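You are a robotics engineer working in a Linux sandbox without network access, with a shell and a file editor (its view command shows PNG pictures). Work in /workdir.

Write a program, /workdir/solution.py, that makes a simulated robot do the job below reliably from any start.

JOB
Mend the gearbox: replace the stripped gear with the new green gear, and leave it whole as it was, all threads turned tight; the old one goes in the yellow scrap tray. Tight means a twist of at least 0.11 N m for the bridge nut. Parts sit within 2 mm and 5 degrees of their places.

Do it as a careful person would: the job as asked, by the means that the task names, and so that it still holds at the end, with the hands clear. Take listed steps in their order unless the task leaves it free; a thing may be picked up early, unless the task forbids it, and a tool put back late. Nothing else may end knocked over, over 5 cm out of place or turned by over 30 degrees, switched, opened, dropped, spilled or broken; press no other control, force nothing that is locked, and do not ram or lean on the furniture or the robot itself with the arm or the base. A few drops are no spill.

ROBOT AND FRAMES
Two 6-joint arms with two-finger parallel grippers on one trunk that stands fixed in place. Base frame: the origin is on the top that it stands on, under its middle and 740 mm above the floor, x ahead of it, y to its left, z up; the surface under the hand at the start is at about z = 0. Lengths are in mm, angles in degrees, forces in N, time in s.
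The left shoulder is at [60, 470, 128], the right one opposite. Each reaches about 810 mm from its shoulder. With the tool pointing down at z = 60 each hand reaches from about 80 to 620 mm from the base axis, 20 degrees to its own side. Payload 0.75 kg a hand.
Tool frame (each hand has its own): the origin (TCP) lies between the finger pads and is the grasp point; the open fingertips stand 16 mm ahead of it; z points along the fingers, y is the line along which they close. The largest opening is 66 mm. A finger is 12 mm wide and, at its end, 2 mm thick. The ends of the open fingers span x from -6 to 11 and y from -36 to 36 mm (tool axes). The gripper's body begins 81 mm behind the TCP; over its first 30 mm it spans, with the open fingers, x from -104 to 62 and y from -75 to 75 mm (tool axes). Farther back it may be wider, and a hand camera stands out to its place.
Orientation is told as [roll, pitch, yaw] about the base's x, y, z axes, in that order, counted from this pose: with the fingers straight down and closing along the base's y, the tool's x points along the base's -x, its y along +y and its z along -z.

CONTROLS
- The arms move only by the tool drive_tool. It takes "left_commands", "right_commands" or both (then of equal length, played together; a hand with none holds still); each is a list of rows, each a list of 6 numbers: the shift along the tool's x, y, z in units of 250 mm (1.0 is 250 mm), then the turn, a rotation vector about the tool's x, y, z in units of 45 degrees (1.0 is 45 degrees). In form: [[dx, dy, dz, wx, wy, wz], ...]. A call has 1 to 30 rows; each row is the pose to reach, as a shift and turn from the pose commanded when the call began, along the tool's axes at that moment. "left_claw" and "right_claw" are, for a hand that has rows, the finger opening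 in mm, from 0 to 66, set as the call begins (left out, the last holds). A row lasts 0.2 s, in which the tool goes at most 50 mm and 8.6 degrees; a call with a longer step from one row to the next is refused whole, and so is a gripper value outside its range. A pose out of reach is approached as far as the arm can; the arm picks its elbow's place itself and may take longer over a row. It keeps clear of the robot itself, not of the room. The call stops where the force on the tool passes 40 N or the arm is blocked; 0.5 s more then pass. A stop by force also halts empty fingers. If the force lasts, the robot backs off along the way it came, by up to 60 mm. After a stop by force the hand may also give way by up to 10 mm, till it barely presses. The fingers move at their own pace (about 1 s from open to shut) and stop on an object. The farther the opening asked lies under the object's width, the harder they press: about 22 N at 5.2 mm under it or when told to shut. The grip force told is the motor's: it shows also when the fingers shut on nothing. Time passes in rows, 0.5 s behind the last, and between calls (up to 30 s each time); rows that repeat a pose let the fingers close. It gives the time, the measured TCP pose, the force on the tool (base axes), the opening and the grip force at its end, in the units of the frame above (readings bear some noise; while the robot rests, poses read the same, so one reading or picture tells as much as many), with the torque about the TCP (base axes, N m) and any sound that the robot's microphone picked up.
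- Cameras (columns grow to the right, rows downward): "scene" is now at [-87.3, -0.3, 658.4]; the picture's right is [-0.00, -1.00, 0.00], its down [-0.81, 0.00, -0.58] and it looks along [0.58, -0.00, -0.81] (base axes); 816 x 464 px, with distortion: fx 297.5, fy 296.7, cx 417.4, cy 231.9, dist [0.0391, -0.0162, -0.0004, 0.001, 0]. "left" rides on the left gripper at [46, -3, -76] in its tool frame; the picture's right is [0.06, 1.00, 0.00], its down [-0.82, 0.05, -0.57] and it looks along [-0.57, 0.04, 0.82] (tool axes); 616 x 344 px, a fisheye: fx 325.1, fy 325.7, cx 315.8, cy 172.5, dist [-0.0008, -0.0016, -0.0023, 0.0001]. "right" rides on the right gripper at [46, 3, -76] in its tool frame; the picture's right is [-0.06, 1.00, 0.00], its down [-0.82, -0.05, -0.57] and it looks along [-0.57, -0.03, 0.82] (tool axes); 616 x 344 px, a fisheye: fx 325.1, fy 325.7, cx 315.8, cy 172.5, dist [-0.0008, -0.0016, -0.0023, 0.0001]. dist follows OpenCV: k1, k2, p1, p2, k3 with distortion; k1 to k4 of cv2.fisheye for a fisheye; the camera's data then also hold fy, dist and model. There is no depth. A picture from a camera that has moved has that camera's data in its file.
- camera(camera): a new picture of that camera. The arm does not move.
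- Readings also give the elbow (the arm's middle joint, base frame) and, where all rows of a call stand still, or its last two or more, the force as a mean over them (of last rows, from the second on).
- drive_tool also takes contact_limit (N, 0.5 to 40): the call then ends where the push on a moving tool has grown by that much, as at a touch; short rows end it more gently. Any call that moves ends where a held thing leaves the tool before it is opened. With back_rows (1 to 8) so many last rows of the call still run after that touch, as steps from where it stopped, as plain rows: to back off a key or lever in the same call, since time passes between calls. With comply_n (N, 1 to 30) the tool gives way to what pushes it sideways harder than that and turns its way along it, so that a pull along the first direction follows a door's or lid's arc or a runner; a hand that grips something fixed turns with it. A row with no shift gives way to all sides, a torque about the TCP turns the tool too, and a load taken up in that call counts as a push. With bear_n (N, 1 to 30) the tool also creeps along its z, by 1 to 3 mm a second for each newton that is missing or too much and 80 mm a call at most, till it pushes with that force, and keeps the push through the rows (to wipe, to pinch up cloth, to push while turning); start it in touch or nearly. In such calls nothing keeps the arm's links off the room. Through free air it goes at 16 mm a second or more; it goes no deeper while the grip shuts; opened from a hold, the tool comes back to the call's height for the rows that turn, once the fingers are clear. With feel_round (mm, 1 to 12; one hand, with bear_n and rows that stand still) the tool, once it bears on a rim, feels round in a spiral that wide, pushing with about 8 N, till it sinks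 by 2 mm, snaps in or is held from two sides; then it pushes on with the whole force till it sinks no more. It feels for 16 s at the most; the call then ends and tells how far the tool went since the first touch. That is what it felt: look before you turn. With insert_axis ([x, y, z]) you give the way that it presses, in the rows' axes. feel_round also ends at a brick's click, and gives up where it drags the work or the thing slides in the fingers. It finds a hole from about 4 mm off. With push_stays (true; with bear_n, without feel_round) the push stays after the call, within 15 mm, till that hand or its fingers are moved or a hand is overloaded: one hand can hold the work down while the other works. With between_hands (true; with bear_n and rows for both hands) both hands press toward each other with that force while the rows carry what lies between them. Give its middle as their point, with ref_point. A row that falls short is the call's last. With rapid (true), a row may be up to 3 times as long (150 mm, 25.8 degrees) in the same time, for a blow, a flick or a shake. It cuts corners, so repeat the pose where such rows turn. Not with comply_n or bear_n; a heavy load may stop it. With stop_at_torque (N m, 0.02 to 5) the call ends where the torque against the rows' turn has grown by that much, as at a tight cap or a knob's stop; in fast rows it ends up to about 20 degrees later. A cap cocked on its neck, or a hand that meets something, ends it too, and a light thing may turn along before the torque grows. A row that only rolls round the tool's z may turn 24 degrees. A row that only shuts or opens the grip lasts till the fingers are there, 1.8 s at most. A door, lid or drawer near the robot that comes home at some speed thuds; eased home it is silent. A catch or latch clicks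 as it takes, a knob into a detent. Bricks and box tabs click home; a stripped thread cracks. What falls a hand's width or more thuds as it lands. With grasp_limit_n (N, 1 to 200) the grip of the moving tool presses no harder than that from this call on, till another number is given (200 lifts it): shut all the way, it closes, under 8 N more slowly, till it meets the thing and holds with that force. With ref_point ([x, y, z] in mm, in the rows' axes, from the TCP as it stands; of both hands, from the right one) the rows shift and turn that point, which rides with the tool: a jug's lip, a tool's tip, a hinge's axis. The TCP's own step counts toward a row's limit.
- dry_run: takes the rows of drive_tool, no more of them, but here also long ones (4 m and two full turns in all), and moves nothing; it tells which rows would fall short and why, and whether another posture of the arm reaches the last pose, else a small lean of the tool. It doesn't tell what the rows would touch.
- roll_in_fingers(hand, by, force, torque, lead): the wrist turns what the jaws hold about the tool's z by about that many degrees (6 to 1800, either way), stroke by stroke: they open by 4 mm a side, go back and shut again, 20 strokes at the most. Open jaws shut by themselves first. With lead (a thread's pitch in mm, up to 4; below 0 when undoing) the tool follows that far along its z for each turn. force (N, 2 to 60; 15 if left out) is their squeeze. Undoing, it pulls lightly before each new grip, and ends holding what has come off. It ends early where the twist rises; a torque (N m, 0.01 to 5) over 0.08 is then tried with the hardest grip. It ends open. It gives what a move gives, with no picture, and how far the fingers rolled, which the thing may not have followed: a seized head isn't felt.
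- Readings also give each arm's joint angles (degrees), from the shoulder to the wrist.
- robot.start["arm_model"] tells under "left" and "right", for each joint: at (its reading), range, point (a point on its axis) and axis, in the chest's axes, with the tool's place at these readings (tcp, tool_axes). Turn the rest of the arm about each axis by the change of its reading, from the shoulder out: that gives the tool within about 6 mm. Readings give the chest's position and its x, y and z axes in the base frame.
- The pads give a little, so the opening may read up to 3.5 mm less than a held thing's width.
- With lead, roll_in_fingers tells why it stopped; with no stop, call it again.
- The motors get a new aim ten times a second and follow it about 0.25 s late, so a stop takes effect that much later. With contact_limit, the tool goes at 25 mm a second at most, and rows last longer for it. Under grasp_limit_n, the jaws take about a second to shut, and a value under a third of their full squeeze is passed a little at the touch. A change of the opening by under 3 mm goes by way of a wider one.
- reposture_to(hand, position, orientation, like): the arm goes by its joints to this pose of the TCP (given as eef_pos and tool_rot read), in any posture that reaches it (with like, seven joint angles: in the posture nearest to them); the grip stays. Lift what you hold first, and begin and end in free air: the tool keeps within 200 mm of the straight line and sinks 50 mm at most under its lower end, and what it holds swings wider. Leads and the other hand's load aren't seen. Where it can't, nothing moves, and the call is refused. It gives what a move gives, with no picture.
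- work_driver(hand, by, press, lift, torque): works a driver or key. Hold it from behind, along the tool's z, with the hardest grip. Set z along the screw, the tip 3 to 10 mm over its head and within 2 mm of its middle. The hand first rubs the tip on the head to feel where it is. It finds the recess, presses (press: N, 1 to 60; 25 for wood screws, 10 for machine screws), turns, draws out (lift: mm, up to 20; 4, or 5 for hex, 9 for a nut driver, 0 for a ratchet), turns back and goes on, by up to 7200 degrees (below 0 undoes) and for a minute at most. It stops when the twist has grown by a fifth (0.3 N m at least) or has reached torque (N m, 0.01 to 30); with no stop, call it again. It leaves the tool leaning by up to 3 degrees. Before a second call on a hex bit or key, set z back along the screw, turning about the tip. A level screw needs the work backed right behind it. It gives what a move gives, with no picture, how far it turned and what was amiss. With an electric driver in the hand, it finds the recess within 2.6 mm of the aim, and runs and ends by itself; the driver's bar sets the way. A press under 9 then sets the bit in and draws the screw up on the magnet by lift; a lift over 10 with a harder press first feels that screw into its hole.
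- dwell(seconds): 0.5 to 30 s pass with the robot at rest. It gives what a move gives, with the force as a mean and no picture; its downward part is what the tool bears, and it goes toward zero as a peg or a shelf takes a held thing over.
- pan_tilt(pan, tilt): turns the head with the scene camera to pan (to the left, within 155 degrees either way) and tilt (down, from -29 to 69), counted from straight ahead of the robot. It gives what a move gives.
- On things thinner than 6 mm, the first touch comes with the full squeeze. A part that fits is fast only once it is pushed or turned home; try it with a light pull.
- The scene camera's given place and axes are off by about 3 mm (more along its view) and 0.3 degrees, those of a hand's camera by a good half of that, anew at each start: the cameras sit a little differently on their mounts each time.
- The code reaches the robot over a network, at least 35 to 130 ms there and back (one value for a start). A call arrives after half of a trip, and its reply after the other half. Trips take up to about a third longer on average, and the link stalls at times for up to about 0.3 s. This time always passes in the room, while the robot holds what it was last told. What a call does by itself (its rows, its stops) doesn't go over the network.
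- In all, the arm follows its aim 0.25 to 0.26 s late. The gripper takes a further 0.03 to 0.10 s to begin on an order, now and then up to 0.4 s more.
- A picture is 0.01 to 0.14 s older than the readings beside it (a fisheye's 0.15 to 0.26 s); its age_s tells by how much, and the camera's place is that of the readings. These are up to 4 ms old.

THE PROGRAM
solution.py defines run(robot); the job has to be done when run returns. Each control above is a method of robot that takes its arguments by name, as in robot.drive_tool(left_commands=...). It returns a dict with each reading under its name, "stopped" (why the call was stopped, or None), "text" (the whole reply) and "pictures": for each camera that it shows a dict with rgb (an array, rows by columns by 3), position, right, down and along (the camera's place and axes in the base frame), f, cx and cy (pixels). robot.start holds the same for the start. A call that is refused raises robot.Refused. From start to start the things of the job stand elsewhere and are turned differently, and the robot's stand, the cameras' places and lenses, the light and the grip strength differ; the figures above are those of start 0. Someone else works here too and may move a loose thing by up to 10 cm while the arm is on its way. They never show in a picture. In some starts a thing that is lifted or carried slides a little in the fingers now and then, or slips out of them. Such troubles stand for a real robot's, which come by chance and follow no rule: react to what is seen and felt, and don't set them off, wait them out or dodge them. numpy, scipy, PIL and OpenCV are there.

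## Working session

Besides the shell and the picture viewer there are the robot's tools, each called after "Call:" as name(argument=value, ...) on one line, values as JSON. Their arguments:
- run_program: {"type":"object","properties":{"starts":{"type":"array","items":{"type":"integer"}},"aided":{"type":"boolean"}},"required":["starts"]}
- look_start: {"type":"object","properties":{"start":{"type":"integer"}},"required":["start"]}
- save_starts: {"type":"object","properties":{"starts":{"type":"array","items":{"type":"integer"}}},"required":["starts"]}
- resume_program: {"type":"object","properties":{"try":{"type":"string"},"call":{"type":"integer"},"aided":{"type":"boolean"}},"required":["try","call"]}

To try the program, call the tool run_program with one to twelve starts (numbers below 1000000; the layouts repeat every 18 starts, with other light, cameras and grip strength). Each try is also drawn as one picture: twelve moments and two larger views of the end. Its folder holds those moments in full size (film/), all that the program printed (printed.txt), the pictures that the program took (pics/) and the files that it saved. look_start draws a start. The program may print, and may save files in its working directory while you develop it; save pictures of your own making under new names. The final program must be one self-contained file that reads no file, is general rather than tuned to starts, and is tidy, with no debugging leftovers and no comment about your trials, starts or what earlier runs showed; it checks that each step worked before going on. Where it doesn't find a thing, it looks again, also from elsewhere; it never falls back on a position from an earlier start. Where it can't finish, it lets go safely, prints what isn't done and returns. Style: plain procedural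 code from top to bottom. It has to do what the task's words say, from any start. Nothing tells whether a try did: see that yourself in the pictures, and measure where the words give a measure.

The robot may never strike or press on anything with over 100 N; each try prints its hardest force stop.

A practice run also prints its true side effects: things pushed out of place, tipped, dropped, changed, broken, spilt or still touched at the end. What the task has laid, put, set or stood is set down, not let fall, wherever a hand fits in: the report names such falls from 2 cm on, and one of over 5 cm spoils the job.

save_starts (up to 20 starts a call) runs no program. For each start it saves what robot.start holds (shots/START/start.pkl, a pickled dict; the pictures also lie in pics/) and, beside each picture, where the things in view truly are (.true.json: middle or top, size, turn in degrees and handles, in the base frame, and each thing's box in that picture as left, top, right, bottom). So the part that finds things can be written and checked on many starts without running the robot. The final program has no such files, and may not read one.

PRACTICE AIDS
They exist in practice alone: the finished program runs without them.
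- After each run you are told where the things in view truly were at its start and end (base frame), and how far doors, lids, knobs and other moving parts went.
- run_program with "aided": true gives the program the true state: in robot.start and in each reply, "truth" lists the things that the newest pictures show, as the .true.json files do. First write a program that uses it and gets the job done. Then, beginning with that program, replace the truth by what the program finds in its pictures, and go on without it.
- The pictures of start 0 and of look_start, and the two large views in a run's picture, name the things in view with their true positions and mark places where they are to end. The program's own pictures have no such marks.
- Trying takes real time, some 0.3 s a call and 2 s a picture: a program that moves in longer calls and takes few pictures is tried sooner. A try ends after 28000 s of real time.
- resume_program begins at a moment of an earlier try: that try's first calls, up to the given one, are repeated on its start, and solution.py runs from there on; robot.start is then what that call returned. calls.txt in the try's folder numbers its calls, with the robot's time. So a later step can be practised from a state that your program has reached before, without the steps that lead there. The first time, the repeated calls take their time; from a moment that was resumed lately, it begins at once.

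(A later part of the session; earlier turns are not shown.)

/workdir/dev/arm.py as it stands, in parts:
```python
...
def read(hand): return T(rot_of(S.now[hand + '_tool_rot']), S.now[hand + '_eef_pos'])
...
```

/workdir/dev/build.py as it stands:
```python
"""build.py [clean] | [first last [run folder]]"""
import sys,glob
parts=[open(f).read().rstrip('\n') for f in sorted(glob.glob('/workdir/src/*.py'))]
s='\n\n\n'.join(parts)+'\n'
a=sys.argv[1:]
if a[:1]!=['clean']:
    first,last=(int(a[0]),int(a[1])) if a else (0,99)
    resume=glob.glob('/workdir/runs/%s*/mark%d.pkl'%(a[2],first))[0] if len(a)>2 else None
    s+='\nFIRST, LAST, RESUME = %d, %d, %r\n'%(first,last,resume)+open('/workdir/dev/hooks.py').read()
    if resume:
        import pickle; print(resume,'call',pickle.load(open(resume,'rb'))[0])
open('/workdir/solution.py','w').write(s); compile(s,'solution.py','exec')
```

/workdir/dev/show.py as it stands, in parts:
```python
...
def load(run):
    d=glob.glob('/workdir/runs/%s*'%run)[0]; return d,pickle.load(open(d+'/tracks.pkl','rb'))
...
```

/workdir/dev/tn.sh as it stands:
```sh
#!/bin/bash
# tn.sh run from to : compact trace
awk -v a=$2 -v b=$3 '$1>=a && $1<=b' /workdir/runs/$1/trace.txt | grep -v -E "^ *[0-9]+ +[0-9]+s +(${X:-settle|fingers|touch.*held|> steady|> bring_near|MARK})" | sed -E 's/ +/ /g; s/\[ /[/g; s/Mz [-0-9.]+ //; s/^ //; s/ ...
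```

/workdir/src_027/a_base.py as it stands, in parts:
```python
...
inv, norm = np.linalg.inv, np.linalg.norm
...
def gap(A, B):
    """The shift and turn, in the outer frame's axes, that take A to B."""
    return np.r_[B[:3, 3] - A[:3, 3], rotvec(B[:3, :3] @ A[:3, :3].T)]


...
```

```bash
cd /workdir; cp -r src src_031; python3 dev/build.py clean; wc solution.py; python3 - <<'E'
import ast,re,collections
s=open('solution.py').read()
t=ast.parse(s)
names=collections.Counter(re.findall(r'[A-Za-z_][A-Za-z_0-9]*',s))
for n in t.body:
    if isinstance(n,(ast.FunctionDef,ast.ClassDef)):
        if names[n.name]<2: print('unused def',n.name)
    if isinstance(n,ast.Assign):
        for x in ast.walk(n.targets[0]):
            if isinstance(x,ast.Name) and names[x.id]<2: print('unused',x.id)
for n in ast.walk(t):
    if isinstance(n,ast.FunctionDef):
        used={x.id for x in ast.walk(n) if isinstance(x,ast.Name) and isinstance(x.ctx,ast.Load)}
        for a in n.args.args:
            if a.arg not in used: print('unused arg',n.name,a.arg)
        for x in ast.walk(n):
            if isinstance(x,ast.Name) and isinstance(x.ctx,ast.Store) and x.id not in used and x.id!='_': print('unused local',n.name,x.id)
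print(max(map(len,s.splitlines())))
E
X="NOTHING" W=190 dev/tn.sh 031_start42 0 2000 | grep -n -i -B12 -A6 "setback" | head -80
```

```text
 1412  8366 60281 solution.py
unused def run
unused local rise share
120
498-530 stroke left left nut -1.0 10.5 -> stopp [-1.4 89.1 105.8] yaw -30.8 F[-1.8 2.7 -0.4] w 17.4
499-531 spin -2.5 [-1. 89.3 105.8] yaw -31.7 F[-0.6 -0.2 -0.2] w 17.4
500-532 spin -2.5 [-1. 89.4 105.8] yaw -34.1 F[-0.5 -0.4 0.2] w 17.4
501-533 spin -2.5 [-0.9 89.3 105.8] yaw -36.2 F[0.4 -1.6 0.6] w 17.6
502-536 MARK 9 call 536
503-536 STEP 9 scrap old gear
504-537 touch [7.6 -84.7 111.5] yaw 90.1 F[-1. 0. -3.3] w 41.6
505-540 travel right -> [-101.4 -290.3 199.9] yaw -0.5 F[-0.6 -0.2 0.4] w 41.6
506-540 > pick left old gear
507-544 travel left 66.0 -> [-82.8 -59.9 85.1] yaw 135.3 F[0.6 -1.7 2.3] w 65.5
508-545 TRUE  bearing bridge [0, 1, 88] y-90 t0; bridge nut [1, 90, 91] y33 t0
509-545 locate left old gear 35.0 -> True 0.76/201 [-87.2 -63.5 20.1][0.5 0.3 -136. ]
510:549 SETBACK something is in the way of the left hand
511-549 STEP 9 scrap old gear
512-549 > pick left old gear
513-552 travel left 66.0 -> [-86.9 -62.6 88.4] yaw 133.9 F[1.8 -5.3 0.4] w 65.5
514-553 TRUE bridge nut [0, -90, 91] y57 t0
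515-553 locate left old gear 35.0 -> True 0.70/192 [-86.8 -64.2 21.3][0.6 0.2 -135.9]
516-557 settle left 1.5 -> [-87.2 -62.4 64. ] yaw 134.0 F[1.5 -1.8 1. ] w 65.5
517-558 locate left old gear 15.0 -> True 0.72/194 [-87.2 -64.7 21.8][0.6 -0.2 -136.1]
518:562 SETBACK something is in the way of the left hand
519-562 STEP 9 scrap old gear
520-562 > pick left old gear
521-565 travel left 66.0 -> [-89.9 -61.3 78.7] yaw 133.7 F[0.8 -4. -2.2] w 65.5
522-566 locate left old gear 35.0 -> True 0.73/201 [-87. -64. 21.6][0.6 -0.4 -136. ]
523-570 settle left 1.5 -> [-89.5 -62.2 62. ] yaw 134.0 F[2.1 -5.2 -0.5] w 65.5
524-571 locate left old gear 15.0 -> True 0.73/205 [-87.4 -64.3 21.8][0.6 -0.3 -136.1]
```

```bash
cd /workdir; X="NOTHING" W=220 dev/tn.sh 031_start42 536 600; python3 dev/mv.py 031_start42 537 582; cat dev/mv.py
```

```text
536 MARK 9 call 536
536 STEP 9 scrap old gear
537 touch [7.6 -84.7 111.5] yaw 90.1 F[-1. 0. -3.3] w 41.6
540 travel right -> [-101.4 -290.3 199.9] yaw -0.5 F[-0.6 -0.2 0.4] w 41.6
540 > pick left old gear
544 travel left 66.0 -> [-82.8 -59.9 85.1] yaw 135.3 F[0.6 -1.7 2.3] w 65.5
545 TRUE  bearing bridge [0, 1, 88] y-90 t0; bridge nut [1, 90, 91] y33 t0
545 locate left old gear 35.0 -> True 0.76/201 [-87.2 -63.5 20.1][0.5 0.3 -136. ]
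549 SETBACK something is in the way of the left hand
549 STEP 9 scrap old gear
549 > pick left old gear
552 travel left 66.0 -> [-86.9 -62.6 88.4] yaw 133.9 F[1.8 -5.3 0.4] w 65.5
553 TRUE bridge nut [0, -90, 91] y57 t0
553 locate left old gear 35.0 -> True 0.70/192 [-86.8 -64.2 21.3][0.6 0.2 -135.9]
557 settle left 1.5 -> [-87.2 -62.4 64. ] yaw 134.0 F[1.5 -1.8 1. ] w 65.5
558 locate left old gear 15.0 -> True 0.72/194 [-87.2 -64.7 21.8][0.6 -0.2 -136.1]
562 SETBACK something is in the way of the left hand
562 STEP 9 scrap old gear
562 > pick left old gear
565 travel left 66.0 -> [-89.9 -61.3 78.7] yaw 133.7 F[0.8 -4. -2.2] w 65.5
566 locate left old gear 35.0 -> True 0.73/201 [-87. -64. 21.6][0.6 -0.4 -136. ]
570 settle left 1.5 -> [-89.5 -62.2 62. ] yaw 134.0 F[2.1 -5.2 -0.5] w 65.5
571 locate left old gear 15.0 -> True 0.73/205 [-87.4 -64.3 21.8][0.6 -0.3 -136.1]
573 settle left 1.0 -> [-90.5 -62.1 58.2] yaw 133.7 F[-0.6 1.4 0. ] w 65.5
575 locate left old gear 8.0 -> True 0.67/176 [-88.1 -64.3 21.8][0.4 -0.2 -136.4]
576 settle left 1.2 3.0 -> [-90.2 -61.5 41.7] yaw 133.5 F[1.2 -3.4 -1.3] w 65.5
577 fingers left 0.0 -> [-91. -61.6 40.6] yaw 133.5 F[0.6 -2.3 -0.1] w 49.4
577 take left old gear -> [-91. -61.6 40.6] yaw 133.5 F[0.6 -2.3 -0.1] w 49.4 held [-88.1 -64.3 21.8][0.4 -0.2 -136.4]
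579 TRUE stripped gear [-84, -59, 51] y-106 t1
579 inspect left -> 0.70/146 0.69/144 0.66/140 0.69/144 off [-0.2 0.6 -1.7 -0.5 -0. -0.3]
584 travel left -> [84.1 177.2 109.2] yaw 90.2 F[-0.5 -0.2 1.6] w 49.4 held [83.7 174.4 90.5][-0.9 -1.7 -179.6]
585 TRUE stripped gear [85, 173, 103] y-150 t3
585 locate left tray 35.0 -> True 0.80/94 [85.8 217.7 17.8][0.5 0.1 -90. ]
585 > set_down left
587 travel left -> [78.6 223.6 72.2] yaw 89.7 F[0.2 1. 1. ] w 49.4 held [78.3 221. 53.5][0.6 0.8 179.9]
588 TRUE stripped gear [79, 219, 66] y-150 t2
588 inspect left -> 0.47/98 0.47/98 0.47/98 0.45/95 off [-0.1 0.8 -1.4 -0.4 -0.1 -0.4]
592 settle left 1.5 -> [84.4 222.1 52.9] yaw 89.8 F[-3.3 2. 1. ] w 49.4 held [84.2 219.8 33.9][-0.2 0.1 -179.8]
593 touch [84.5 219. 40. ] yaw 89.7 F[-0.8 0.7 4.1] w 49.4 held [84.3 216.6 21. ][0.1 0.1 180. ]
594 fingers left 62.4 -> [84.2 218.2 40.1] yaw 89.4 F[3.3 -1.6 -0.5] w 62.4
594 let_go left 62.4 -> [84.2 218.2 40.1] yaw 89.4 F[3.3 -1.6 -0.5] w 62.4
596 TRUE stripped gear [85, 214, 34] y-149 t0
596 locate left old gear 35.0 -> False 0.34/93 [84.3 216.6 21. ][0.1 0.1 180. ]
596 locate left old gear 25.0 -> False 0.34/93 0.34/93 0.16/15 [84.3 216.6 21. ][0.1 0.1 180. ]
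596 on_yellow left -> True
596 > clear_away
599 travel left -> [-106.4 366.9 197.8] yaw 0.2 F[1.2 -1.3 0.9] w 62.4
537 r way [ 0.  0. 25.] miss [ 3.2  3.6 14.5  1.4 -0.7 -0.3] sag [-3.3 -1.1 -4.3] F [-1.   0.  -3.3] q [ 34.4   9.  118.7] T
538 r way [-0.  -0.  92.5] miss [-1.9 -1.   5.8  0.8 -0.6 -0.2] sag [-3.3 -1.1 -4.3] F [-0.4  0.1 -2.6] q [ 34.3  -0.5 110.3] 
540 r way [-4.8  0.1 -1.2] miss [ 3.5 -1.5 -0.1  1.  -0.6 -0.3] sag [-2.6 -0.7 -5.7] F [-0.6 -0.2  0.4] q [ 38.8 -24.7 120.2] 
541 l way [-0.  0. 12.] miss [-0.8  0.6 -2.3  0.2  0.2  0.2] sag [-3.4  0.9 -4.5] F [ 1.1 -0.7 -1.9] q [56.6 32.2 60.7] 
544 l way [ -6.3   1.  -58.1] miss [ 4.6 -3.  -0.3 -0.  -0.4  0.7] sag [-3.1  0.7 -3.7] F [ 0.6 -1.7  2.3] q [73.5 47.9 44.1] 
546 l way [ -8.   -1.6 -21.9] miss [ 4.3 -2.8 12.8 -0.9 -0.6  0.6] sag [-4.5  1.8 -3.6] F [ 0.3 -0.8  1. ] q [73.7 48.  46.1] 
547 l way [ -4.3   2.8 -12.8] miss [ 3.8 -1.7  8.9 -0.5 -0.5  0.2] sag [-5.9  2.7 -5. ] F [ 0.7 -1.5  1.3] q [73.7 48.  46.7] 
548 l way [-3.8  1.7 -8.9] miss [ 2.7 -1.5  7.5 -0.4 -0.3  0.2] sag [-7.2  3.3 -6.4] F [ 1.1 -1.9  1. ] q [73.7 48.  46.9] 
549 l way [-2.7  1.5 -7.5] miss [ 1.7 -1.   5.6 -0.3 -0.1  0.1] sag [-8.2  3.8 -7.8] F [ 1.3 -2.   1. ] q [73.8 48.  47.2] 
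550 l way [-0.   0.  17.4] miss [ 2.1 -2.7  8.3 -0.5 -0.5  0.4] sag [-4.5  1.8 -3.6] F [-1.2  6.7 -1. ] q [73.7 48.  42.5] 
552 l way [-3.6  2.7 -7.4] miss [ 2.7 -1.4  2.9 -0.1 -0.3  0.1] sag [-5.2  2.7 -5. ] F [ 1.8 -5.3  0.4] q [73.7 48.1 43.1] 
554 l way [ -3.7   1.2 -24.5] miss [ 2.5 -0.7  4.8 -0.3 -0.3  0.2] sag [-6.2  3.2 -6. ] F [-0.7  3.3  0.3] q [73.8 48.1 47. ] 
555 l way [-2.5  0.7 -4.8] miss [ 1.3 -0.4  3.4 -0.2  0.   0.1] sag [-7.1  3.4 -7.4] F [-1.3  5.5 -0.2] q [73.8 48.2 47. ] 
556 l way [-1.3  0.4 -3.4] miss [ 1.8 -0.6  0.3  0.  -0.   0. ] sag [-7.5  3.6 -8.6] F [ 0.7  1.2 -0.6] q [73.8 48.5 47. ] 
557 l way [-1.8  0.6 -0.3] miss [ 2.1 -0.5  0.3  0.1 -0.2  0.1] sag [-8.2  3.8 -8.7] F [ 1.5 -1.8  1. ] q [73.8 48.5 47. ] 
559 l way [-3.8  0.4 -6.6] miss [ 0.9 -0.5  1.2  0.1 -0.1  0.4] sag [-8.9  3.9 -8.7] F [ 0.8 -4.   0.5] q [73.9 48.5 48.1] 
560 l way [-0.9  0.5 -1.2] miss [ 0.1 -0.2 -4.5  0.1  0.   0.2] sag [-9.2  4.1 -9.2] F [ 1.6 -6.4  0.2] q [73.9 48.5 49.2] 
561 l way [-0.1  0.2  4.5] miss [-0.2  0.7 -3.1  0.4  0.1 -0. ] sag [-9.2  4.2 -7.8] F [-0.1 -0.6 -1.5] q [73.9 48.5 48.9] 
562 l way [ 0.2 -0.7  3.1] miss [-0.5  0.4 -5.6  0.3  0.1 -0.1] sag [-9.2  4.  -6.7] F [ 3.  -9.4 -0.5] q [73.9 48.5 49.5] 
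563 l way [-0.   0.  35.6] miss [  0.2   0.9 -11.4   0.7   0.2   0.1] sag [-8.9  3.9 -8.7] F [ 0.5 -1.  -1.9] q [73.9 48.3 45. ] 
565 l way [-0.  -0.6 10. ] miss [-0.2  1.  -8.5  0.8  0.2  0. ] sag [-9.   3.6 -7.3] F [ 0.8 -4.  -2.2] q [73.9 48.1 45. ] 
567 l way [ -0.9  -0.1 -14.5] miss [-0.2 -0.2 -4.8  0.2  0.  -0.3] sag [-8.9  3.3 -5.9] F [ 2.1 -7.2 -1.1] q [73.9 48.  48.9] 
568 l way [0.2 0.2 4.8] miss [ 0.1 -0.4 -4.5  0.1  0.   0. ] sag [-8.8  3.4 -4.5] F [ 2.  -1.7 -2.1] q [73.9 48.  48.9] 
569 l way [-0.1  0.4  4.5] miss [-0.  -0.4 -3.9  0.1  0.   0. ] sag [-8.8  3.5 -3.1] F [ 1.1 -3.1 -0.7] q [73.9 47.9 48.9] 
570 l way [0.  0.4 3.9] miss [-0.  -0.6 -2.  -0.1 -0.   0.1] sag [-8.8  3.7 -1.8] F [ 2.1 -5.2 -0.5] q [73.9 47.7 48.9] 
572 l way [-1.7  0.7 -4.9] miss [ 0.4  1.   1.1  0.2 -0.3  0.2] sag [-8.8  3.9 -1.1] F [ 0.6 -5.7  0.4] q [74.  47.7 49.8] 
573 l way [-0.4 -1.  -1.1] miss [-0.6 -0.3  1.  -0.1 -0.1 -0.1] sag [-9.   3.5 -1.5] F [-0.6  1.4  0. ] q [74.  47.7 49.8] 
574 l way [  0.6   0.3 -16. ] miss [1.9 0.4 0.1 0.  0.1 0.2] sag [-8.8  3.6 -1.9] F [ 0.1 -1.9  2. ] q [73.7 48.7 51. ] 
576 l way [-3.8 -0.2  0.1] miss [ 0.3  0.3 -0.5  0.2  0.   0. ] sag [-9.5  3.5 -1.9] F [ 1.2 -3.4 -1.3] q [73.9 48.7 51. ] 
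578 l way [ 0.  0. 25.] miss [ 0.3  1.2 -4.3  0.7  0.3  0.2] sag [-9.6  3.3 -1.7] F [ 0.5 -0.4 -2.6] q [73.9 48.2 48.1] 
580 l way [-0.5  1.8 77.9] miss [-1.2 -0.9  0.6 -0.3  0.   0.1] sag [-9.7  2.9 -0.3] F [  2.7 -10.3   0.2] q [73.9 45.5 38.3] 
"""mv.py run from to : the moves"""
import sys,glob,pickle
exec(open('/workdir/src/a_base.py').read())
np.set_printoptions(precision=1, suppress=True, linewidth=220)
d=glob.glob('/workdir/runs/%s*'%sys.argv[1])[0]
M,A=pickle.load(open(d+'/moves.pkl','rb'))
for m in M:
    if int(sys.argv[2])<=m['call']<=int(sys.argv[3]):
        print(m['call'],m['hand'][0],'way',gap(m['r0'],m['goal'])[:3],'miss',gap(m['goal'],m['r1']),'sag',m['sag'][:3],'F',np.array(m['F']),'q',m['q1'][:3], 'T' if m['touch'] else '')
```

```bash
cd /workdir; cat > dev/t40.py <<'E'
import sys,glob,pickle
exec(open('/workdir/src/a_base.py').read())
np.set_printoptions(precision=1, suppress=True, linewidth=220)
st=pickle.load(open(glob.glob('/workdir/shots/*/start.pkl')[0],'rb'))
print(st['arm_model']['left']['range'])
rows=[]
for d in sorted(glob.glob('/workdir/runs/02[6-9]*')+glob.glob('/workdir/runs/03*')):
    try: M,A=pickle.load(open(d+'/moves.pkl','rb'))
    except Exception as e: continue
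    big=[m for m in M if m['q1'][0]>68]
    if big:
        print(d[-12:],len(big),'max q0',max(m['q1'][0] for m in big), 'worst miss',max(norm(gap(m['goal'],m['r1'])[:3]) for m in big if not m['touch']) if any(not m['touch'] for m in big) else None, big[0]['hand'], big[0]['call'], big[0]['r1'][:3,3], big[0]['q1'])
E
python3 dev/t40.py; head -30 runs/031_start42*/trace.txt | cut -c1-200; grep -n "" runs/031_start42*/calls.txt | sed -n 545,552p | cut -c1-400
```

```text
[[-175.0, 175.0], [-104.0, 70.0], [0.0, 0.0], [2.0, 178.0], [-175.0, 175.0], [-105.0, 126.0], [-175.0, 175.0]]
/026_start26 75 max q0 75.9 worst miss 10.405322401030238 left 139 [193.2 148.2  69.5] [ 68.4   4.8 115.8  -1.8  57.8 161.2]
/027_start11 36 max q0 75.4 worst miss 7.801925558779809 left 101 [214.8  53.2  68.3] [ 69.6  22.7  89.7   0.2  68.6 157.3]
/027_start14 16 max q0 71.1 worst miss 8.159012085311758 left 116 [206.7  43.5  70.9] [ 70.7  21.2  91.5   0.8  64.4 157.5]
/027_start19 9 max q0 69.5 worst miss 2.863021651003927 left 645 [262.2   0.3  84.2] [  69.4   24.8   84.5   -8.2   57.  -154.5]
/027_start26 33 max q0 77.3 worst miss 9.148999809073121 left 177 [208.2 105.8  72.6] [ 69.   12.4 104.7  -2.5  62.  161.6]
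/030_start18 44 max q0 81.0 worst miss 5.823970805477936 left 97 [163.8 103.1  71.1] [ 73.2  10.7 107.3   2.2  61.4 159.1]
/030_start21 29 max q0 76.8 worst miss 9.325416203741959 left 111 [212.1  43.8  74.5] [ 72.   22.6  88.5  -3.9  68.2 158.4]
/030_start22 8 max q0 70.2 worst miss 3.299279020276039 right 404 [216.9 -61.1 161.6] [70.  17.8 78.8 -2.1 85.9 -0.6]
/030_start25 12 max q0 68.5 worst miss 5.090762044013938 left 623 [262.1   9.3  83.1] [  68.2   22.6   88.2   -5.8   54.1 -152.6]
/030_start30 23 max q0 74.4 worst miss 5.656823870544525 right 275 [245.3 105.   82.3] [  74.4   45.9   47.8   -7.3   72.5 -146. ]
/030_start31 51 max q0 82.8 worst miss 7.028730154150046 left 105 [157.4 143.6  70. ] [ 73.7   3.4 117.6  -0.6  57.2 162.1]
/030_start33 21 max q0 72.9 worst miss 7.396395221051537 right 298 [261.6  -1.3  84.7] [  70.4   24.6   84.9  -11.3   57.2 -149.1]
/030_start34 6 max q0 71.7 worst miss 2.3985623390651263 right 250 [238.6  -9.1  72.2] [  71.7   20.7   94.2   -9.5   48.  -148. ]
/031_start22 11 max q0 69.1 worst miss 4.239736090016244 left 542 [262.4  -1.2  85.6] [  68.6   24.2   85.2   -5.7   55.6 -154.6]
/031_start35 20 max q0 70.0 worst miss 4.299685711137285 right 256 [241.1  -8.5  69.3] [  69.9   20.7   94.8   -4.7   46.2 -168.6]
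/031_start37 11 max q0 69.4 worst miss 2.920428294122063 left 607 [264.3   0.2  82. ] [  69.1   25.2   84.2   -8.2   57.1 -154.8]
/031_start38 12 max q0 68.5 worst miss 2.8209618986777163 left 591 [261.8   6.5  85.6] [  68.4   24.    85.2   -5.6   57.7 -153.6]
/031_start41 48 max q0 84.4 worst miss 7.665287826183129 left 102 [157.7  88.8  68.9] [ 77.2  12.1 105.9  -3.4  60.  161.5]
/031_start42 27 max q0 74.0 worst miss 13.773163451883113 left 544 [ 267.8 -105.4   83.7] [  73.5   47.9   44.1  -10.7   74.  -152.6]
/031_start44 31 max q0 76.5 worst miss 5.400261170543953 left 97 [191.3 143.6  68.1] [ 69.    5.6 115.   -1.8  57.9 161.8]
/031_start45 3 max q0 68.1 worst miss 4.249705872175161 left 613 [256.1   5.8  38.4] [  68.1   26.7   90.5   -3.2   48.7 -149.4]
/031_start46 5 max q0 68.1 worst miss 2.8206674429863994 left 577 [258.1   6.6  87.4] [  68.1   22.9   86.6   -3.8   56.1 -150.8]
/031_start47 39 max q0 75.5 worst miss 9.095475360075122 left 109 [214.9  53.9  72.2] [ 69.8  22.5  89.2  -0.6  69.6 158. ]
   1    1s  MARK 0 call 1
   1    1s  STEP 0 find_things
   3    7s  travel left -> [-102.8  370.9  199.8] tilt[0.  0.4] yaw -0.5 F[ 0.4 -0.5  1.7] Mz 0.00 w 65.9
   4    8s  MARK 1 call 4
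   4    8s  STEP 1 take_off left nut
   4    8s  > steady right
   6   13s   travel right 66.0 -> [ -0.1 -89.6 168.9] tilt[ 0.3 -0.1] yaw 89.8 F[0.6 0.6 2.1] Mz -0.05 w 65.9
   7   13s   TRUE blue gear [0, 27, 62] y-90 t0; green gear [-101, 25, 30] y3 t0; white gear [0, -42, 77] y-90 t0; bearing bridge [0, 0, 88] y-90 t0; bridge nut [0, 90, 91] y-90 t0; bridge nut [0, -90
   7   13s   sight right -> True 0.86/365 0.87/369 0.87/370 err [ 4.9 -5.8  2.5  0.6  2.7  0.1]
   9   19s   travel right 42.0 -> [  -0.5 -116.6  134.4] tilt[  0.3 -50.1] yaw 90.0 F[0.7 0.6 1.2] Mz 0.01 w 42.0
  10   19s   sight right -> True 0.89/243 err [ 9.8 -3.5  6.4  2.2  1.4  0. ]
  12   21s   settle right 2.0 -> [  0.3 -92.7 115.3] tilt[  0.  -49.9] yaw 89.6 F[ 1.7  1.  -2.4] Mz 0.01 w 42.0
  13   23s   settle right 2.0 -> [  1.2 -91.7  85.1] tilt[ -0.1 -50. ] yaw 90.3 F[0.5 0.9 2.4] Mz 0.04 w 42.0
  14   23s   sight right -> True 0.74/106 err [10.6 -3.4  6.4  2.2  1.3 -0.2]
  15   24s   settle right 1.2 -> [  1.  -91.7  80.2] tilt[  0.  -49.9] yaw 89.6 F[1.4 0.  1.5] Mz -0.04 w 42.0
  16   26s   touch [  2.7 -88.4  71.9] tilt[ -0.6 -51.5] yaw 89.7 F[ 0.  -0.4 11. ] Mz 0.04 w 42.0
  16   26s  > unscrew left left nut
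  16   26s   > come_over left 26.5
  18   31s    travel left 66.0 -> [ -0.5  88.1 166.5] tilt[ 0.3 -0.6] yaw -90.2 F[ 4.9 -6.3  0.7] Mz 0.04 w 65.9
  19   31s    sight left -> True 0.69/237 0.78/245 0.77/242 0.67/218 0.77/243 err [ 3.6  4.2  2.1 -0.1  2.8  2.5]
  21   35s    travel left 26.5 -> [  0.6  90.2 139.7] tilt[ 0.1 -0.4] yaw -90.0 F[ 4.4 -6.7  1.4] Mz -0.01 w 27.1
  22   35s    sight left -> True 0.74/160 err [3.8 4.1 1.3 0.1 2.9 2.9]
  23   37s    settle left 1.5 -> [ -0.1  90.6 129. ] tilt[ 0.2 -0.4] yaw -89.7 F[ 3.9 -6.3  0.9] Mz 0.02 w 27.1
  24   37s    sight left -> True 0.75/153 err [3.7 4.3 1.  0.1 2.9 3. ]
  25   38s    settle left 1.0 -> [  0.1  89.4 128.5] tilt[0.  0.1] yaw -90.2 F[-0.4  1.   0.1] Mz 0.07 w 27.1
  27   41s    settle left 0.9 -> [  0.4  90.3 114.4] tilt[-0.1 -0.2] yaw -90.0 F[-1.4  1.3  0.5] Mz -0.05 w 27.1
  27   41s    settle left 1.6 -> [  0.4  90.3 114.4] tilt[-0.1 -0.2] yaw -90.0 F[-1.4  1.3  0.5] Mz -0.05 w 27.1
  28   42s    settle left 1.5 -> [  0.5  90.  114.3] tilt[-0.2 -0.2] yaw 156.2 F[-1.   0.5  0.3] Mz 0.03 w 27.1
  29   44s    settle left 1.1 -> [ -0.1  90.  108.1] tilt[0.2 0.1] yaw 156.0 F[-0.4  1.   1.7] Mz -0.04 w 27.1
  30   45s    fingers left 0.0 -> [ -0.3  89.1 107.6] tilt[0.2 0.2] yaw 156.0 F[ 0.4 -1.2 -0.3] Mz 0.00 w 17.4
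545:545 825.6 s camera
546:546 826.8 s drive_tool
547:547 827.9 s drive_tool
548:548 828.9 s drive_tool
549:549 830.0 s drive_tool
550:550 830.9 s drive_tool
551:551 831.9 s drive_tool
552:552 833.0 s drive_tool
```

Call:
run_program(starts=[108,109,110,111,112,113,114,115,116,117])

```text
start 108: the program ran to its end; ended at 905 s after 638 calls; force stops 0; side effects: none; picture: runs/032_start108/film.png
truly, at the start (base frame, mm): blue gear middle [250.0, -13.0, 62.0], turned -90.0 degrees; green gear middle [286.0, -258.0, 30.0], turned 105.0 degrees; white gear middle [250.0, -82.0, 77.0], turned -90.0 degrees; bearing bridge middle [250.0, -40.0, 88.0], turned -90.0 degrees; bridge nut middle [250.0, 50.0, 91.0], turned -90.0 degrees; bridge nut middle [250.0, -130.0, 91.0], turned -90.0 degrees; output pulley middle [250.0, -82.0, 99.0], turned -90.0 degrees; stripped gear middle [250.0, -47.0, 66.0], turned -90.0 degrees; yellow scrap tray top [335.0, 175.0, 22.0], turned -90.0 degrees; motor pinion middle [250.0, 22.0, 59.0], turned to 0.0 degrees (shut 0.0, open 360.0); yellow scrap tray middle [335.0, 175.0, 29.0], turned -90.0 degrees; gearbox frame middle [250.0, -40.0, 56.0], turned -90.0 degrees; cream project board middle [265.0, -40.0, 16.0], turned -90.0 degrees; gearbox leaflet middle [542.0, -32.0, 133.0], turned -89.0 degrees
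truly, at the end (base frame, mm): blue gear middle [250.0, -12.0, 62.0], turned -90.0 degrees; green gear middle [250.0, -47.0, 66.0], turned 105.0 degrees; white gear middle [250.0, -81.0, 77.0], turned -84.0 degrees; bearing bridge middle [250.0, -39.0, 88.0], turned -90.0 degrees; bridge nut middle [250.0, 51.0, 91.0], turned 35.0 degrees; bridge nut middle [250.0, -129.0, 91.0], turned 42.0 degrees; output pulley middle [250.0, -81.0, 99.0], turned -84.0 degrees; stripped gear middle [336.0, 171.0, 34.0], turned -135.0 degrees; yellow scrap tray top [335.0, 175.0, 22.0], turned -90.0 degrees; yellow scrap tray middle [335.0, 175.0, 29.0], turned -90.0 degrees; gearbox frame middle [250.0, -39.0, 56.0], turned -90.0 degrees; cream project board middle [265.0, -40.0, 16.0], turned -90.0 degrees; motor pinion middle [250.0, 22.0, 59.0], turned to 0.0 degrees (shut 0.0, open 360.0); gearbox leaflet middle [542.0, -32.0, 133.0], turned -89.0 degrees
truly, parts that move: motor pinion turns from 0 (shut) to 360 (open) degrees: 0 at the start, 0 to 0 on the way, 0 at the end

start 109: the program ran to its end; ended at 850 s after 597 calls; force stops 0; side effects: none; picture: runs/032_start109/film.png
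truly, at the start (base frame, mm): blue gear middle [350.0, -13.0, 62.0], turned -90.0 degrees; green gear middle [336.0, -252.0, 30.0], turned -56.0 degrees; white gear middle [350.0, -81.0, 77.0], turned -90.0 degrees; bearing bridge middle [350.0, -40.0, 88.0], turned -90.0 degrees; bridge nut middle [350.0, 50.0, 91.0], turned -90.0 degrees; bridge nut middle [350.0, -130.0, 91.0], turned -90.0 degrees; output pulley middle [350.0, -81.0, 99.0], turned -90.0 degrees; stripped gear middle [350.0, -47.0, 66.0], turned -90.0 degrees; yellow scrap tray top [435.0, 175.0, 22.0], turned -90.0 degrees; motor pinion middle [350.0, 22.0, 59.0], turned to 0.0 degrees (shut 0.0, open 360.0); yellow scrap tray middle [435.0, 175.0, 29.0], turned -90.0 degrees; gearbox frame middle [350.0, -40.0, 56.0], turned -90.0 degrees; cream project board middle [365.0, -40.0, 16.0], turned -90.0 degrees; gearbox leaflet middle [635.0, -40.0, 133.0], turned -90.0 degrees
truly, at the end (base frame, mm): blue gear middle [351.0, -12.0, 62.0], turned -90.0 degrees; green gear middle [350.0, -47.0, 66.0], turned -60.0 degrees; white gear middle [350.0, -81.0, 77.0], turned -85.0 degrees; bearing bridge middle [350.0, -39.0, 88.0], turned -90.0 degrees; bridge nut middle [351.0, 50.0, 91.0], turned 70.0 degrees; bridge nut middle [351.0, -130.0, 91.0], turned 72.0 degrees; output pulley middle [350.0, -81.0, 99.0], turned -85.0 degrees; stripped gear middle [434.0, 173.0, 34.0], turned -135.0 degrees; yellow scrap tray top [435.0, 175.0, 22.0], turned -90.0 degrees; yellow scrap tray middle [435.0, 175.0, 29.0], turned -90.0 degrees; gearbox frame middle [351.0, -40.0, 56.0], turned -90.0 degrees; motor pinion middle [351.0, 22.0, 59.0], turned to 0.0 degrees (shut 0.0, open 360.0); cream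 project board middle [365.0, -40.0, 16.0], turned -90.0 degrees
truly, parts that move: motor pinion turns from 0 (shut) to 360 (open) degrees: 0 at the start, 0 to 0 on the way, 0 at the end

start 110: the program ran to its end; ended at 857 s after 622 calls; force stops 0; side effects: none; picture: runs/032_start110/film.png
truly, at the start (base frame, mm): blue gear middle [350.0, -13.0, 62.0], turned -90.0 degrees; green gear middle [374.0, -196.0, 30.0], turned -151.0 degrees; white gear middle [350.0, -82.0, 77.0], turned -90.0 degrees; bearing bridge middle [350.0, -40.0, 88.0], turned -90.0 degrees; bridge nut middle [350.0, 50.0, 91.0], turned -90.0 degrees; bridge nut middle [350.0, -130.0, 91.0], turned -90.0 degrees; output pulley middle [350.0, -82.0, 99.0], turned -90.0 degrees; stripped gear middle [350.0, -47.0, 66.0], turned -90.0 degrees; yellow scrap tray top [435.0, 175.0, 22.0], turned -90.0 degrees; motor pinion middle [350.0, 22.0, 59.0], turned to 0.0 degrees (shut 0.0, open 360.0); gearbox frame middle [350.0, -40.0, 56.0], turned -90.0 degrees; yellow scrap tray middle [435.0, 175.0, 29.0], turned -90.0 degrees; cream project board middle [365.0, -40.0, 16.0], turned -90.0 degrees; gearbox leaflet middle [641.0, -52.0, 133.0], turned -90.0 degrees
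truly, at the end (base frame, mm): blue gear middle [350.0, -12.0, 62.0], turned -90.0 degrees; green gear middle [350.0, -47.0, 66.0], turned -150.0 degrees; white gear middle [350.0, -81.0, 77.0], turned 11.0 degrees; bearing bridge middle [350.0, -39.0, 88.0], turned -90.0 degrees; bridge nut middle [350.0, 51.0, 91.0], turned 24.0 degrees; bridge nut middle [350.0, -129.0, 91.0], turned 38.0 degrees; output pulley middle [350.0, -81.0, 99.0], turned 11.0 degrees; stripped gear middle [433.0, 174.0, 34.0], turned -105.0 degrees; yellow scrap tray top [435.0, 175.0, 22.0], turned -90.0 degrees; yellow scrap tray middle [435.0, 175.0, 29.0], turned -90.0 degrees; gearbox frame middle [350.0, -39.0, 56.0], turned -90.0 degrees; motor pinion middle [350.0, 22.0, 59.0], turned to 0.0 degrees (shut 0.0, open 360.0); cream project board middle [365.0, -40.0, 16.0], turned -90.0 degrees
truly, parts that move: motor pinion turns from 0 (shut) to 360 (open) degrees: 0 at the start, 0 to 0 on the way, 0 at the end

start 111: the program ran to its end; ended at 918 s after 590 calls; force stops 0; side effects: none; picture: runs/032_start111/film.png
truly, at the start (base frame, mm): blue gear middle [300.0, -63.0, 62.0], turned -90.0 degrees; green gear middle [230.0, -338.0, 30.0], turned 14.0 degrees; white gear middle [300.0, -131.0, 77.0], turned -90.0 degrees; bearing bridge middle [300.0, -90.0, 88.0], turned -90.0 degrees; bridge nut middle [300.0, 0.0, 91.0], turned -90.0 degrees; bridge nut middle [300.0, -180.0, 91.0], turned -90.0 degrees; output pulley middle [300.0, -131.0, 99.0], turned -90.0 degrees; stripped gear middle [300.0, -97.0, 66.0], turned -90.0 degrees; yellow scrap tray top [385.0, 125.0, 22.0], turned -90.0 degrees; motor pinion middle [300.0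, -28.0, 59.0], turned to 0.0 degrees (shut 0.0, open 360.0); gearbox frame middle [300.0, -90.0, 56.0], turned -90.0 degrees; yellow scrap tray middle [385.0, 125.0, 29.0], turned -90.0 degrees; cream project board middle [315.0, -90.0, 16.0], turned -90.0 degrees; gearbox leaflet middle [585.0, -90.0, 133.0], turned -90.0 degrees
truly, at the end (base frame, mm): blue gear middle [300.0, -63.0, 62.0], turned -90.0 degrees; green gear middle [300.0, -97.0, 66.0], turned 76.0 degrees; white gear middle [300.0, -132.0, 77.0], turned -86.0 degrees; bearing bridge middle [300.0, -90.0, 88.0], turned -90.0 degrees; bridge nut middle [301.0, 0.0, 91.0], turned 38.0 degrees; bridge nut middle [300.0, -180.0, 91.0], turned 2.0 degrees; output pulley middle [300.0, -132.0, 99.0], turned -86.0 degrees; stripped gear middle [385.0, 125.0, 34.0], turned -163.0 degrees; yellow scrap tray top [385.0, 125.0, 22.0], turned -90.0 degrees; gearbox frame middle [301.0, -90.0, 56.0], turned -90.0 degrees; yellow scrap tray middle [385.0, 125.0, 29.0], turned -90.0 degrees; cream project board middle [315.0, -90.0, 16.0], turned -90.0 degrees; motor pinion middle [301.0, -29.0, 59.0], turned to -0.0 degrees (shut 0.0, open 360.0); gearbox leaflet middle [585.0, -90.0, 133.0], turned -90.0 degrees
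truly, parts that move: motor pinion turns from 0 (shut) to 360 (open) degrees: 0 at the start, 0 to 0 on the way, -0 at the end

start 112: the program ran to its end; ended at 912 s after 628 calls; force stops 0; side effects: none; picture: runs/032_start112/film.png
truly, at the start (base frame, mm): blue gear middle [350.0, -13.0, 62.0], turned -90.0 degrees; green gear middle [299.0, -324.0, 30.0], turned -90.0 degrees; white gear middle [350.0, -82.0, 77.0], turned -90.0 degrees; bearing bridge middle [350.0, -40.0, 88.0], turned -90.0 degrees; bridge nut middle [350.0, 50.0, 91.0], turned -90.0 degrees; bridge nut middle [350.0, -130.0, 91.0], turned -90.0 degrees; output pulley middle [350.0, -82.0, 99.0], turned -90.0 degrees; stripped gear middle [350.0, -47.0, 66.0], turned -90.0 degrees; yellow scrap tray top [435.0, 175.0, 22.0], turned -90.0 degrees; gearbox frame middle [350.0, -40.0, 56.0], turned -90.0 degrees; motor pinion middle [350.0, 22.0, 59.0], turned to 0.0 degrees (shut 0.0, open 360.0); cream project board middle [365.0, -40.0, 16.0], turned -90.0 degrees; yellow scrap tray middle [435.0, 175.0, 29.0], turned -90.0 degrees; gearbox leaflet middle [635.0, -40.0, 133.0], turned -90.0 degrees
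truly, at the end (base frame, mm): blue gear middle [350.0, -12.0, 62.0], turned -90.0 degrees; green gear middle [350.0, -47.0, 66.0], turned -90.0 degrees; white gear middle [350.0, -81.0, 77.0], turned -89.0 degrees; bearing bridge middle [350.0, -39.0, 88.0], turned -90.0 degrees; bridge nut middle [350.0, 50.0, 91.0], turned 25.0 degrees; bridge nut middle [349.0, -130.0, 91.0], turned 52.0 degrees; output pulley middle [350.0, -81.0, 99.0], turned -89.0 degrees; stripped gear middle [437.0, 174.0, 34.0], turned -121.0 degrees; yellow scrap tray top [435.0, 175.0, 22.0], turned -90.0 degrees; yellow scrap tray middle [435.0, 175.0, 29.0], turned -90.0 degrees; gearbox frame middle [350.0, -40.0, 56.0], turned -90.0 degrees; motor pinion middle [350.0, 22.0, 59.0], turned to 0.0 degrees (shut 0.0, open 360.0); cream project board middle [365.0, -40.0, 16.0], turned -90.0 degrees
truly, parts that move: motor pinion turns from 0 (shut) to 360 (open) degrees: 0 at the start, 0 to 0 on the way, 0 at the end

start 113: the program ran to its end; ended at 831 s after 574 calls; force stops 0; side effects: none; picture: runs/032_start113/film.png
truly, at the start (base frame, mm): blue gear middle [250.0, -13.0, 62.0], turned -90.0 degrees; green gear middle [304.0, -261.0, 30.0], turned 135.0 degrees; white gear middle [250.0, -82.0, 77.0], turned -90.0 degrees; bearing bridge middle [250.0, -40.0, 88.0], turned -90.0 degrees; bridge nut middle [250.0, 50.0, 91.0], turned -90.0 degrees; bridge nut middle [250.0, -130.0, 91.0], turned -90.0 degrees; output pulley middle [250.0, -82.0, 99.0], turned -90.0 degrees; stripped gear middle [250.0, -47.0, 66.0], turned -90.0 degrees; yellow scrap tray top [335.0, 175.0, 22.0], turned -90.0 degrees; yellow scrap tray middle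 [335.0, 175.0, 29.0], turned -90.0 degrees; motor pinion middle [250.0, 22.0, 59.0], turned to 0.0 degrees (shut 0.0, open 360.0); gearbox frame middle [250.0, -40.0, 56.0], turned -90.0 degrees; cream project board middle [265.0, -40.0, 16.0], turned -90.0 degrees; gearbox leaflet middle [542.0, -57.0, 133.0], turned -91.0 degrees
truly, at the end (base frame, mm): blue gear middle [250.0, -13.0, 62.0], turned -90.0 degrees; green gear middle [250.0, -47.0, 66.0], turned 135.0 degrees; white gear middle [250.0, -82.0, 77.0], turned -65.0 degrees; bearing bridge middle [250.0, -40.0, 88.0], turned -90.0 degrees; bridge nut middle [250.0, 50.0, 91.0], turned 48.0 degrees; bridge nut middle [250.0, -130.0, 91.0], turned 55.0 degrees; output pulley middle [250.0, -82.0, 99.0], turned -65.0 degrees; stripped gear middle [335.0, 172.0, 34.0], turned -134.0 degrees; yellow scrap tray top [335.0, 175.0, 22.0], turned -90.0 degrees; yellow scrap tray middle [335.0, 175.0, 29.0], turned -90.0 degrees; motor pinion middle [250.0, 21.0, 59.0], turned to 0.0 degrees (shut 0.0, open 360.0); gearbox frame middle [250.0, -40.0, 56.0], turned -90.0 degrees; cream project board middle [265.0, -40.0, 16.0], turned -90.0 degrees; gearbox leaflet middle [542.0, -57.0, 133.0], turned -91.0 degrees
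truly, parts that move: motor pinion turns from 0 (shut) to 360 (open) degrees: 0 at the start, 0 to 0 on the way, 0 at the end

start 114: the program ran to its end; ended at 931 s after 680 calls; force stops 0; side effects: none; picture: runs/032_start114/film.png
truly, at the start (base frame, mm): blue gear middle [350.0, -13.0, 62.0], turned -90.0 degrees; green gear middle [249.0, -15.0, 30.0], turned 3.0 degrees; white gear middle [350.0, -82.0, 77.0], turned -90.0 degrees; bearing bridge middle [350.0, -40.0, 88.0], turned -90.0 degrees; bridge nut middle [350.0, 50.0, 91.0], turned -90.0 degrees; bridge nut middle [350.0, -130.0, 91.0], turned -90.0 degrees; output pulley middle [350.0, -82.0, 99.0], turned -90.0 degrees; stripped gear middle [350.0, -47.0, 66.0], turned -90.0 degrees; yellow scrap tray top [435.0, 175.0, 22.0], turned -90.0 degrees; motor pinion middle [350.0, 22.0, 59.0], turned to -0.0 degrees (shut 0.0, open 360.0); yellow scrap tray middle [435.0, 175.0, 29.0], turned -90.0 degrees; gearbox frame middle [350.0, -40.0, 56.0], turned -90.0 degrees; cream project board middle [365.0, -40.0, 16.0], turned -90.0 degrees; gearbox leaflet middle [640.0, -50.0, 133.0], turned -90.0 degrees
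truly, at the end (base frame, mm): blue gear middle [350.0, -12.0, 62.0], turned -90.0 degrees; green gear middle [350.0, -47.0, 66.0], turned 0.0 degrees; white gear middle [350.0, -81.0, 77.0], turned -85.0 degrees; bearing bridge middle [350.0, -39.0, 88.0], turned -90.0 degrees; bridge nut middle [350.0, 50.0, 91.0], turned -25.0 degrees; bridge nut middle [350.0, -130.0, 91.0], turned 50.0 degrees; output pulley middle [350.0, -81.0, 99.0], turned -85.0 degrees; stripped gear middle [435.0, 177.0, 34.0], turned -149.0 degrees; yellow scrap tray top [435.0, 175.0, 22.0], turned -90.0 degrees; yellow scrap tray middle [435.0, 175.0, 29.0], turned -90.0 degrees; motor pinion middle [350.0, 22.0, 59.0], turned to -0.0 degrees (shut 0.0, open 360.0); gearbox frame middle [350.0, -40.0, 56.0], turned -90.0 degrees; cream project board middle [365.0, -40.0, 16.0], turned -90.0 degrees
truly, parts that move: motor pinion turns from 0 (shut) to 360 (open) degrees: -0 at the start, -0 to -0 on the way, -0 at the end

start 115: the program ran to its end; ended at 941 s after 671 calls; force stops 0; side effects: none; picture: runs/032_start115/film.png
truly, at the start (base frame, mm): blue gear middle [350.0, 37.0, 62.0], turned -90.0 degrees; green gear middle [386.0, -231.0, 30.0], turned -22.0 degrees; white gear middle [350.0, -31.0, 77.0], turned -90.0 degrees; bearing bridge middle [350.0, 10.0, 88.0], turned -90.0 degrees; bridge nut middle [350.0, 100.0, 91.0], turned -90.0 degrees; bridge nut middle [350.0, -80.0, 91.0], turned -90.0 degrees; output pulley middle [350.0, -31.0, 99.0], turned -90.0 degrees; stripped gear middle [350.0, 3.0, 66.0], turned -90.0 degrees; yellow scrap tray top [435.0, 225.0, 22.0], turned -90.0 degrees; gearbox frame middle [350.0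, 10.0, 56.0], turned -90.0 degrees; motor pinion middle [350.0, 72.0, 59.0], turned to 0.0 degrees (shut 0.0, open 360.0); cream project board middle [365.0, 10.0, 16.0], turned -90.0 degrees; yellow scrap tray middle [435.0, 225.0, 29.0], turned -90.0 degrees; gearbox leaflet middle [635.0, 10.0, 133.0], turned -90.0 degrees
truly, at the end (base frame, mm): blue gear middle [350.0, 37.0, 62.0], turned -92.0 degrees; green gear middle [350.0, 3.0, 66.0], turned -12.0 degrees; white gear middle [350.0, -32.0, 77.0], turned -80.0 degrees; bearing bridge middle [351.0, 10.0, 88.0], turned -90.0 degrees; bridge nut middle [350.0, 100.0, 91.0], turned 32.0 degrees; bridge nut middle [350.0, -80.0, 91.0], turned -122.0 degrees; output pulley middle [350.0, -32.0, 99.0], turned -79.0 degrees; stripped gear middle [438.0, 221.0, 34.0], turned -151.0 degrees; yellow scrap tray top [439.0, 225.0, 22.0], turned -90.0 degrees; yellow scrap tray middle [439.0, 225.0, 29.0], turned -90.0 degrees; motor pinion middle [350.0, 71.0, 59.0], turned to 0.0 degrees (shut 0.0, open 360.0); gearbox frame middle [350.0, 10.0, 56.0], turned -90.0 degrees; cream project board middle [365.0, 10.0, 16.0], turned -90.0 degrees; yellow duster middle [134.0, -721.0, 23.0], its own corners [[194.0, -819.0, 13.0], [105.0, -807.0, 20.0], [12.0, -637.0, 21.0], [243.0, -643.0, 29.0]], 37% lying open
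truly, parts that move: motor pinion turns from 0 (shut) to 360 (open) degrees: 0 at the start, 0 to 0 on the way, 0 at the end

start 116: the program ran to its end; ended at 959 s after 700 calls; force stops 0; side effects: none; picture: runs/032_start116/film.png
truly, at the start (base frame, mm): blue gear middle [300.0, 37.0, 62.0], turned -90.0 degrees; green gear middle [162.0, -185.0, 30.0], turned -125.0 degrees; white gear middle [300.0, -32.0, 77.0], turned -90.0 degrees; bearing bridge middle [300.0, 10.0, 88.0], turned -90.0 degrees; bridge nut middle [300.0, 100.0, 91.0], turned -90.0 degrees; bridge nut middle [300.0, -80.0, 91.0], turned -90.0 degrees; output pulley middle [300.0, -32.0, 99.0], turned -90.0 degrees; stripped gear middle [300.0, 3.0, 66.0], turned -90.0 degrees; yellow scrap tray top [297.0, 191.0, 22.0], turned 78.0 degrees; gearbox frame middle [300.0, 10.0, 56.0], turned -90.0 degrees; motor pinion middle [300.0, 72.0, 59.0], turned to 0.0 degrees (shut 0.0, open 360.0); cream project board middle [315.0, 10.0, 16.0], turned -90.0 degrees; yellow scrap tray middle [297.0, 191.0, 29.0], turned 78.0 degrees; gearbox leaflet middle [585.0, 10.0, 133.0], turned -90.0 degrees
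truly, at the end (base frame, mm): blue gear middle [301.0, 38.0, 62.0], turned -90.0 degrees; green gear middle [301.0, 3.0, 66.0], turned -120.0 degrees; white gear middle [300.0, -31.0, 77.0], turned -94.0 degrees; bearing bridge middle [300.0, 11.0, 88.0], turned -90.0 degrees; bridge nut middle [301.0, 101.0, 91.0], turned 39.0 degrees; bridge nut middle [300.0, -79.0, 91.0], turned 18.0 degrees; output pulley middle [300.0, -31.0, 99.0], turned -94.0 degrees; stripped gear middle [299.0, 186.0, 34.0], turned -135.0 degrees; yellow scrap tray top [297.0, 191.0, 22.0], turned 78.0 degrees; yellow scrap tray middle [297.0, 191.0, 29.0], turned 78.0 degrees; motor pinion middle [301.0, 72.0, 59.0], turned to -0.0 degrees (shut 0.0, open 360.0); gearbox frame middle [300.0, 11.0, 56.0], turned -90.0 degrees; cream project board middle [315.0, 10.0, 16.0], turned -90.0 degrees
truly, parts that move: motor pinion turns from 0 (shut) to 360 (open) degrees: 0 at the start, 0 to 0 on the way, -0 at the end
Setback: something is in the way of the left hand

start 117: the program ran to its end; ended at 869 s after 610 calls; force stops 0; side effects: none; picture: runs/032_start117/film.png
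truly, at the start (base frame, mm): blue gear middle [350.0, -13.0, 62.0], turned -90.0 degrees; green gear middle [392.0, -199.0, 30.0], turned -172.0 degrees; white gear middle [350.0, -81.0, 77.0], turned -90.0 degrees; bearing bridge middle [350.0, -40.0, 88.0], turned -90.0 degrees; bridge nut middle [350.0, 50.0, 91.0], turned -90.0 degrees; bridge nut middle [350.0, -130.0, 91.0], turned -90.0 degrees; output pulley middle [350.0, -81.0, 99.0], turned -90.0 degrees; stripped gear middle [350.0, -47.0, 66.0], turned -90.0 degrees; yellow scrap tray top [435.0, 175.0, 22.0], turned -90.0 degrees; motor pinion middle [350.0, 22.0, 59.0], turned to 0.0 degrees (shut 0.0, open 360.0); gearbox frame middle [350.0, -40.0, 56.0], turned -90.0 degrees; yellow scrap tray middle [435.0, 175.0, 29.0], turned -90.0 degrees; cream project board middle [365.0, -40.0, 16.0], turned -90.0 degrees; gearbox leaflet middle [644.0, -21.0, 133.0], turned -90.0 degrees
truly, at the end (base frame, mm): blue gear middle [350.0, -13.0, 62.0], turned -93.0 degrees; green gear middle [350.0, -47.0, 66.0], turned -176.0 degrees; white gear middle [350.0, -82.0, 77.0], turned 33.0 degrees; bearing bridge middle [350.0, -40.0, 88.0], turned -90.0 degrees; bridge nut middle [351.0, 50.0, 91.0], turned 94.0 degrees; bridge nut middle [350.0, -130.0, 91.0], turned 33.0 degrees; output pulley middle [350.0, -82.0, 99.0], turned 33.0 degrees; stripped gear middle [438.0, 172.0, 34.0], turned -152.0 degrees; yellow scrap tray top [438.0, 175.0, 22.0], turned -90.0 degrees; yellow scrap tray middle [438.0, 175.0, 29.0], turned -90.0 degrees; gearbox frame middle [350.0, -40.0, 56.0], turned -90.0 degrees; motor pinion middle [350.0, 21.0, 59.0], turned to 0.0 degrees (shut 0.0, open 360.0); cream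 project board middle [365.0, -40.0, 16.0], turned -90.0 degrees
truly, parts that move: motor pinion turns from 0 (shut) to 360 (open) degrees: 0 at the start, 0 to 0 on the way, 0 at the end
Setback: the left nut is beside its stud
```

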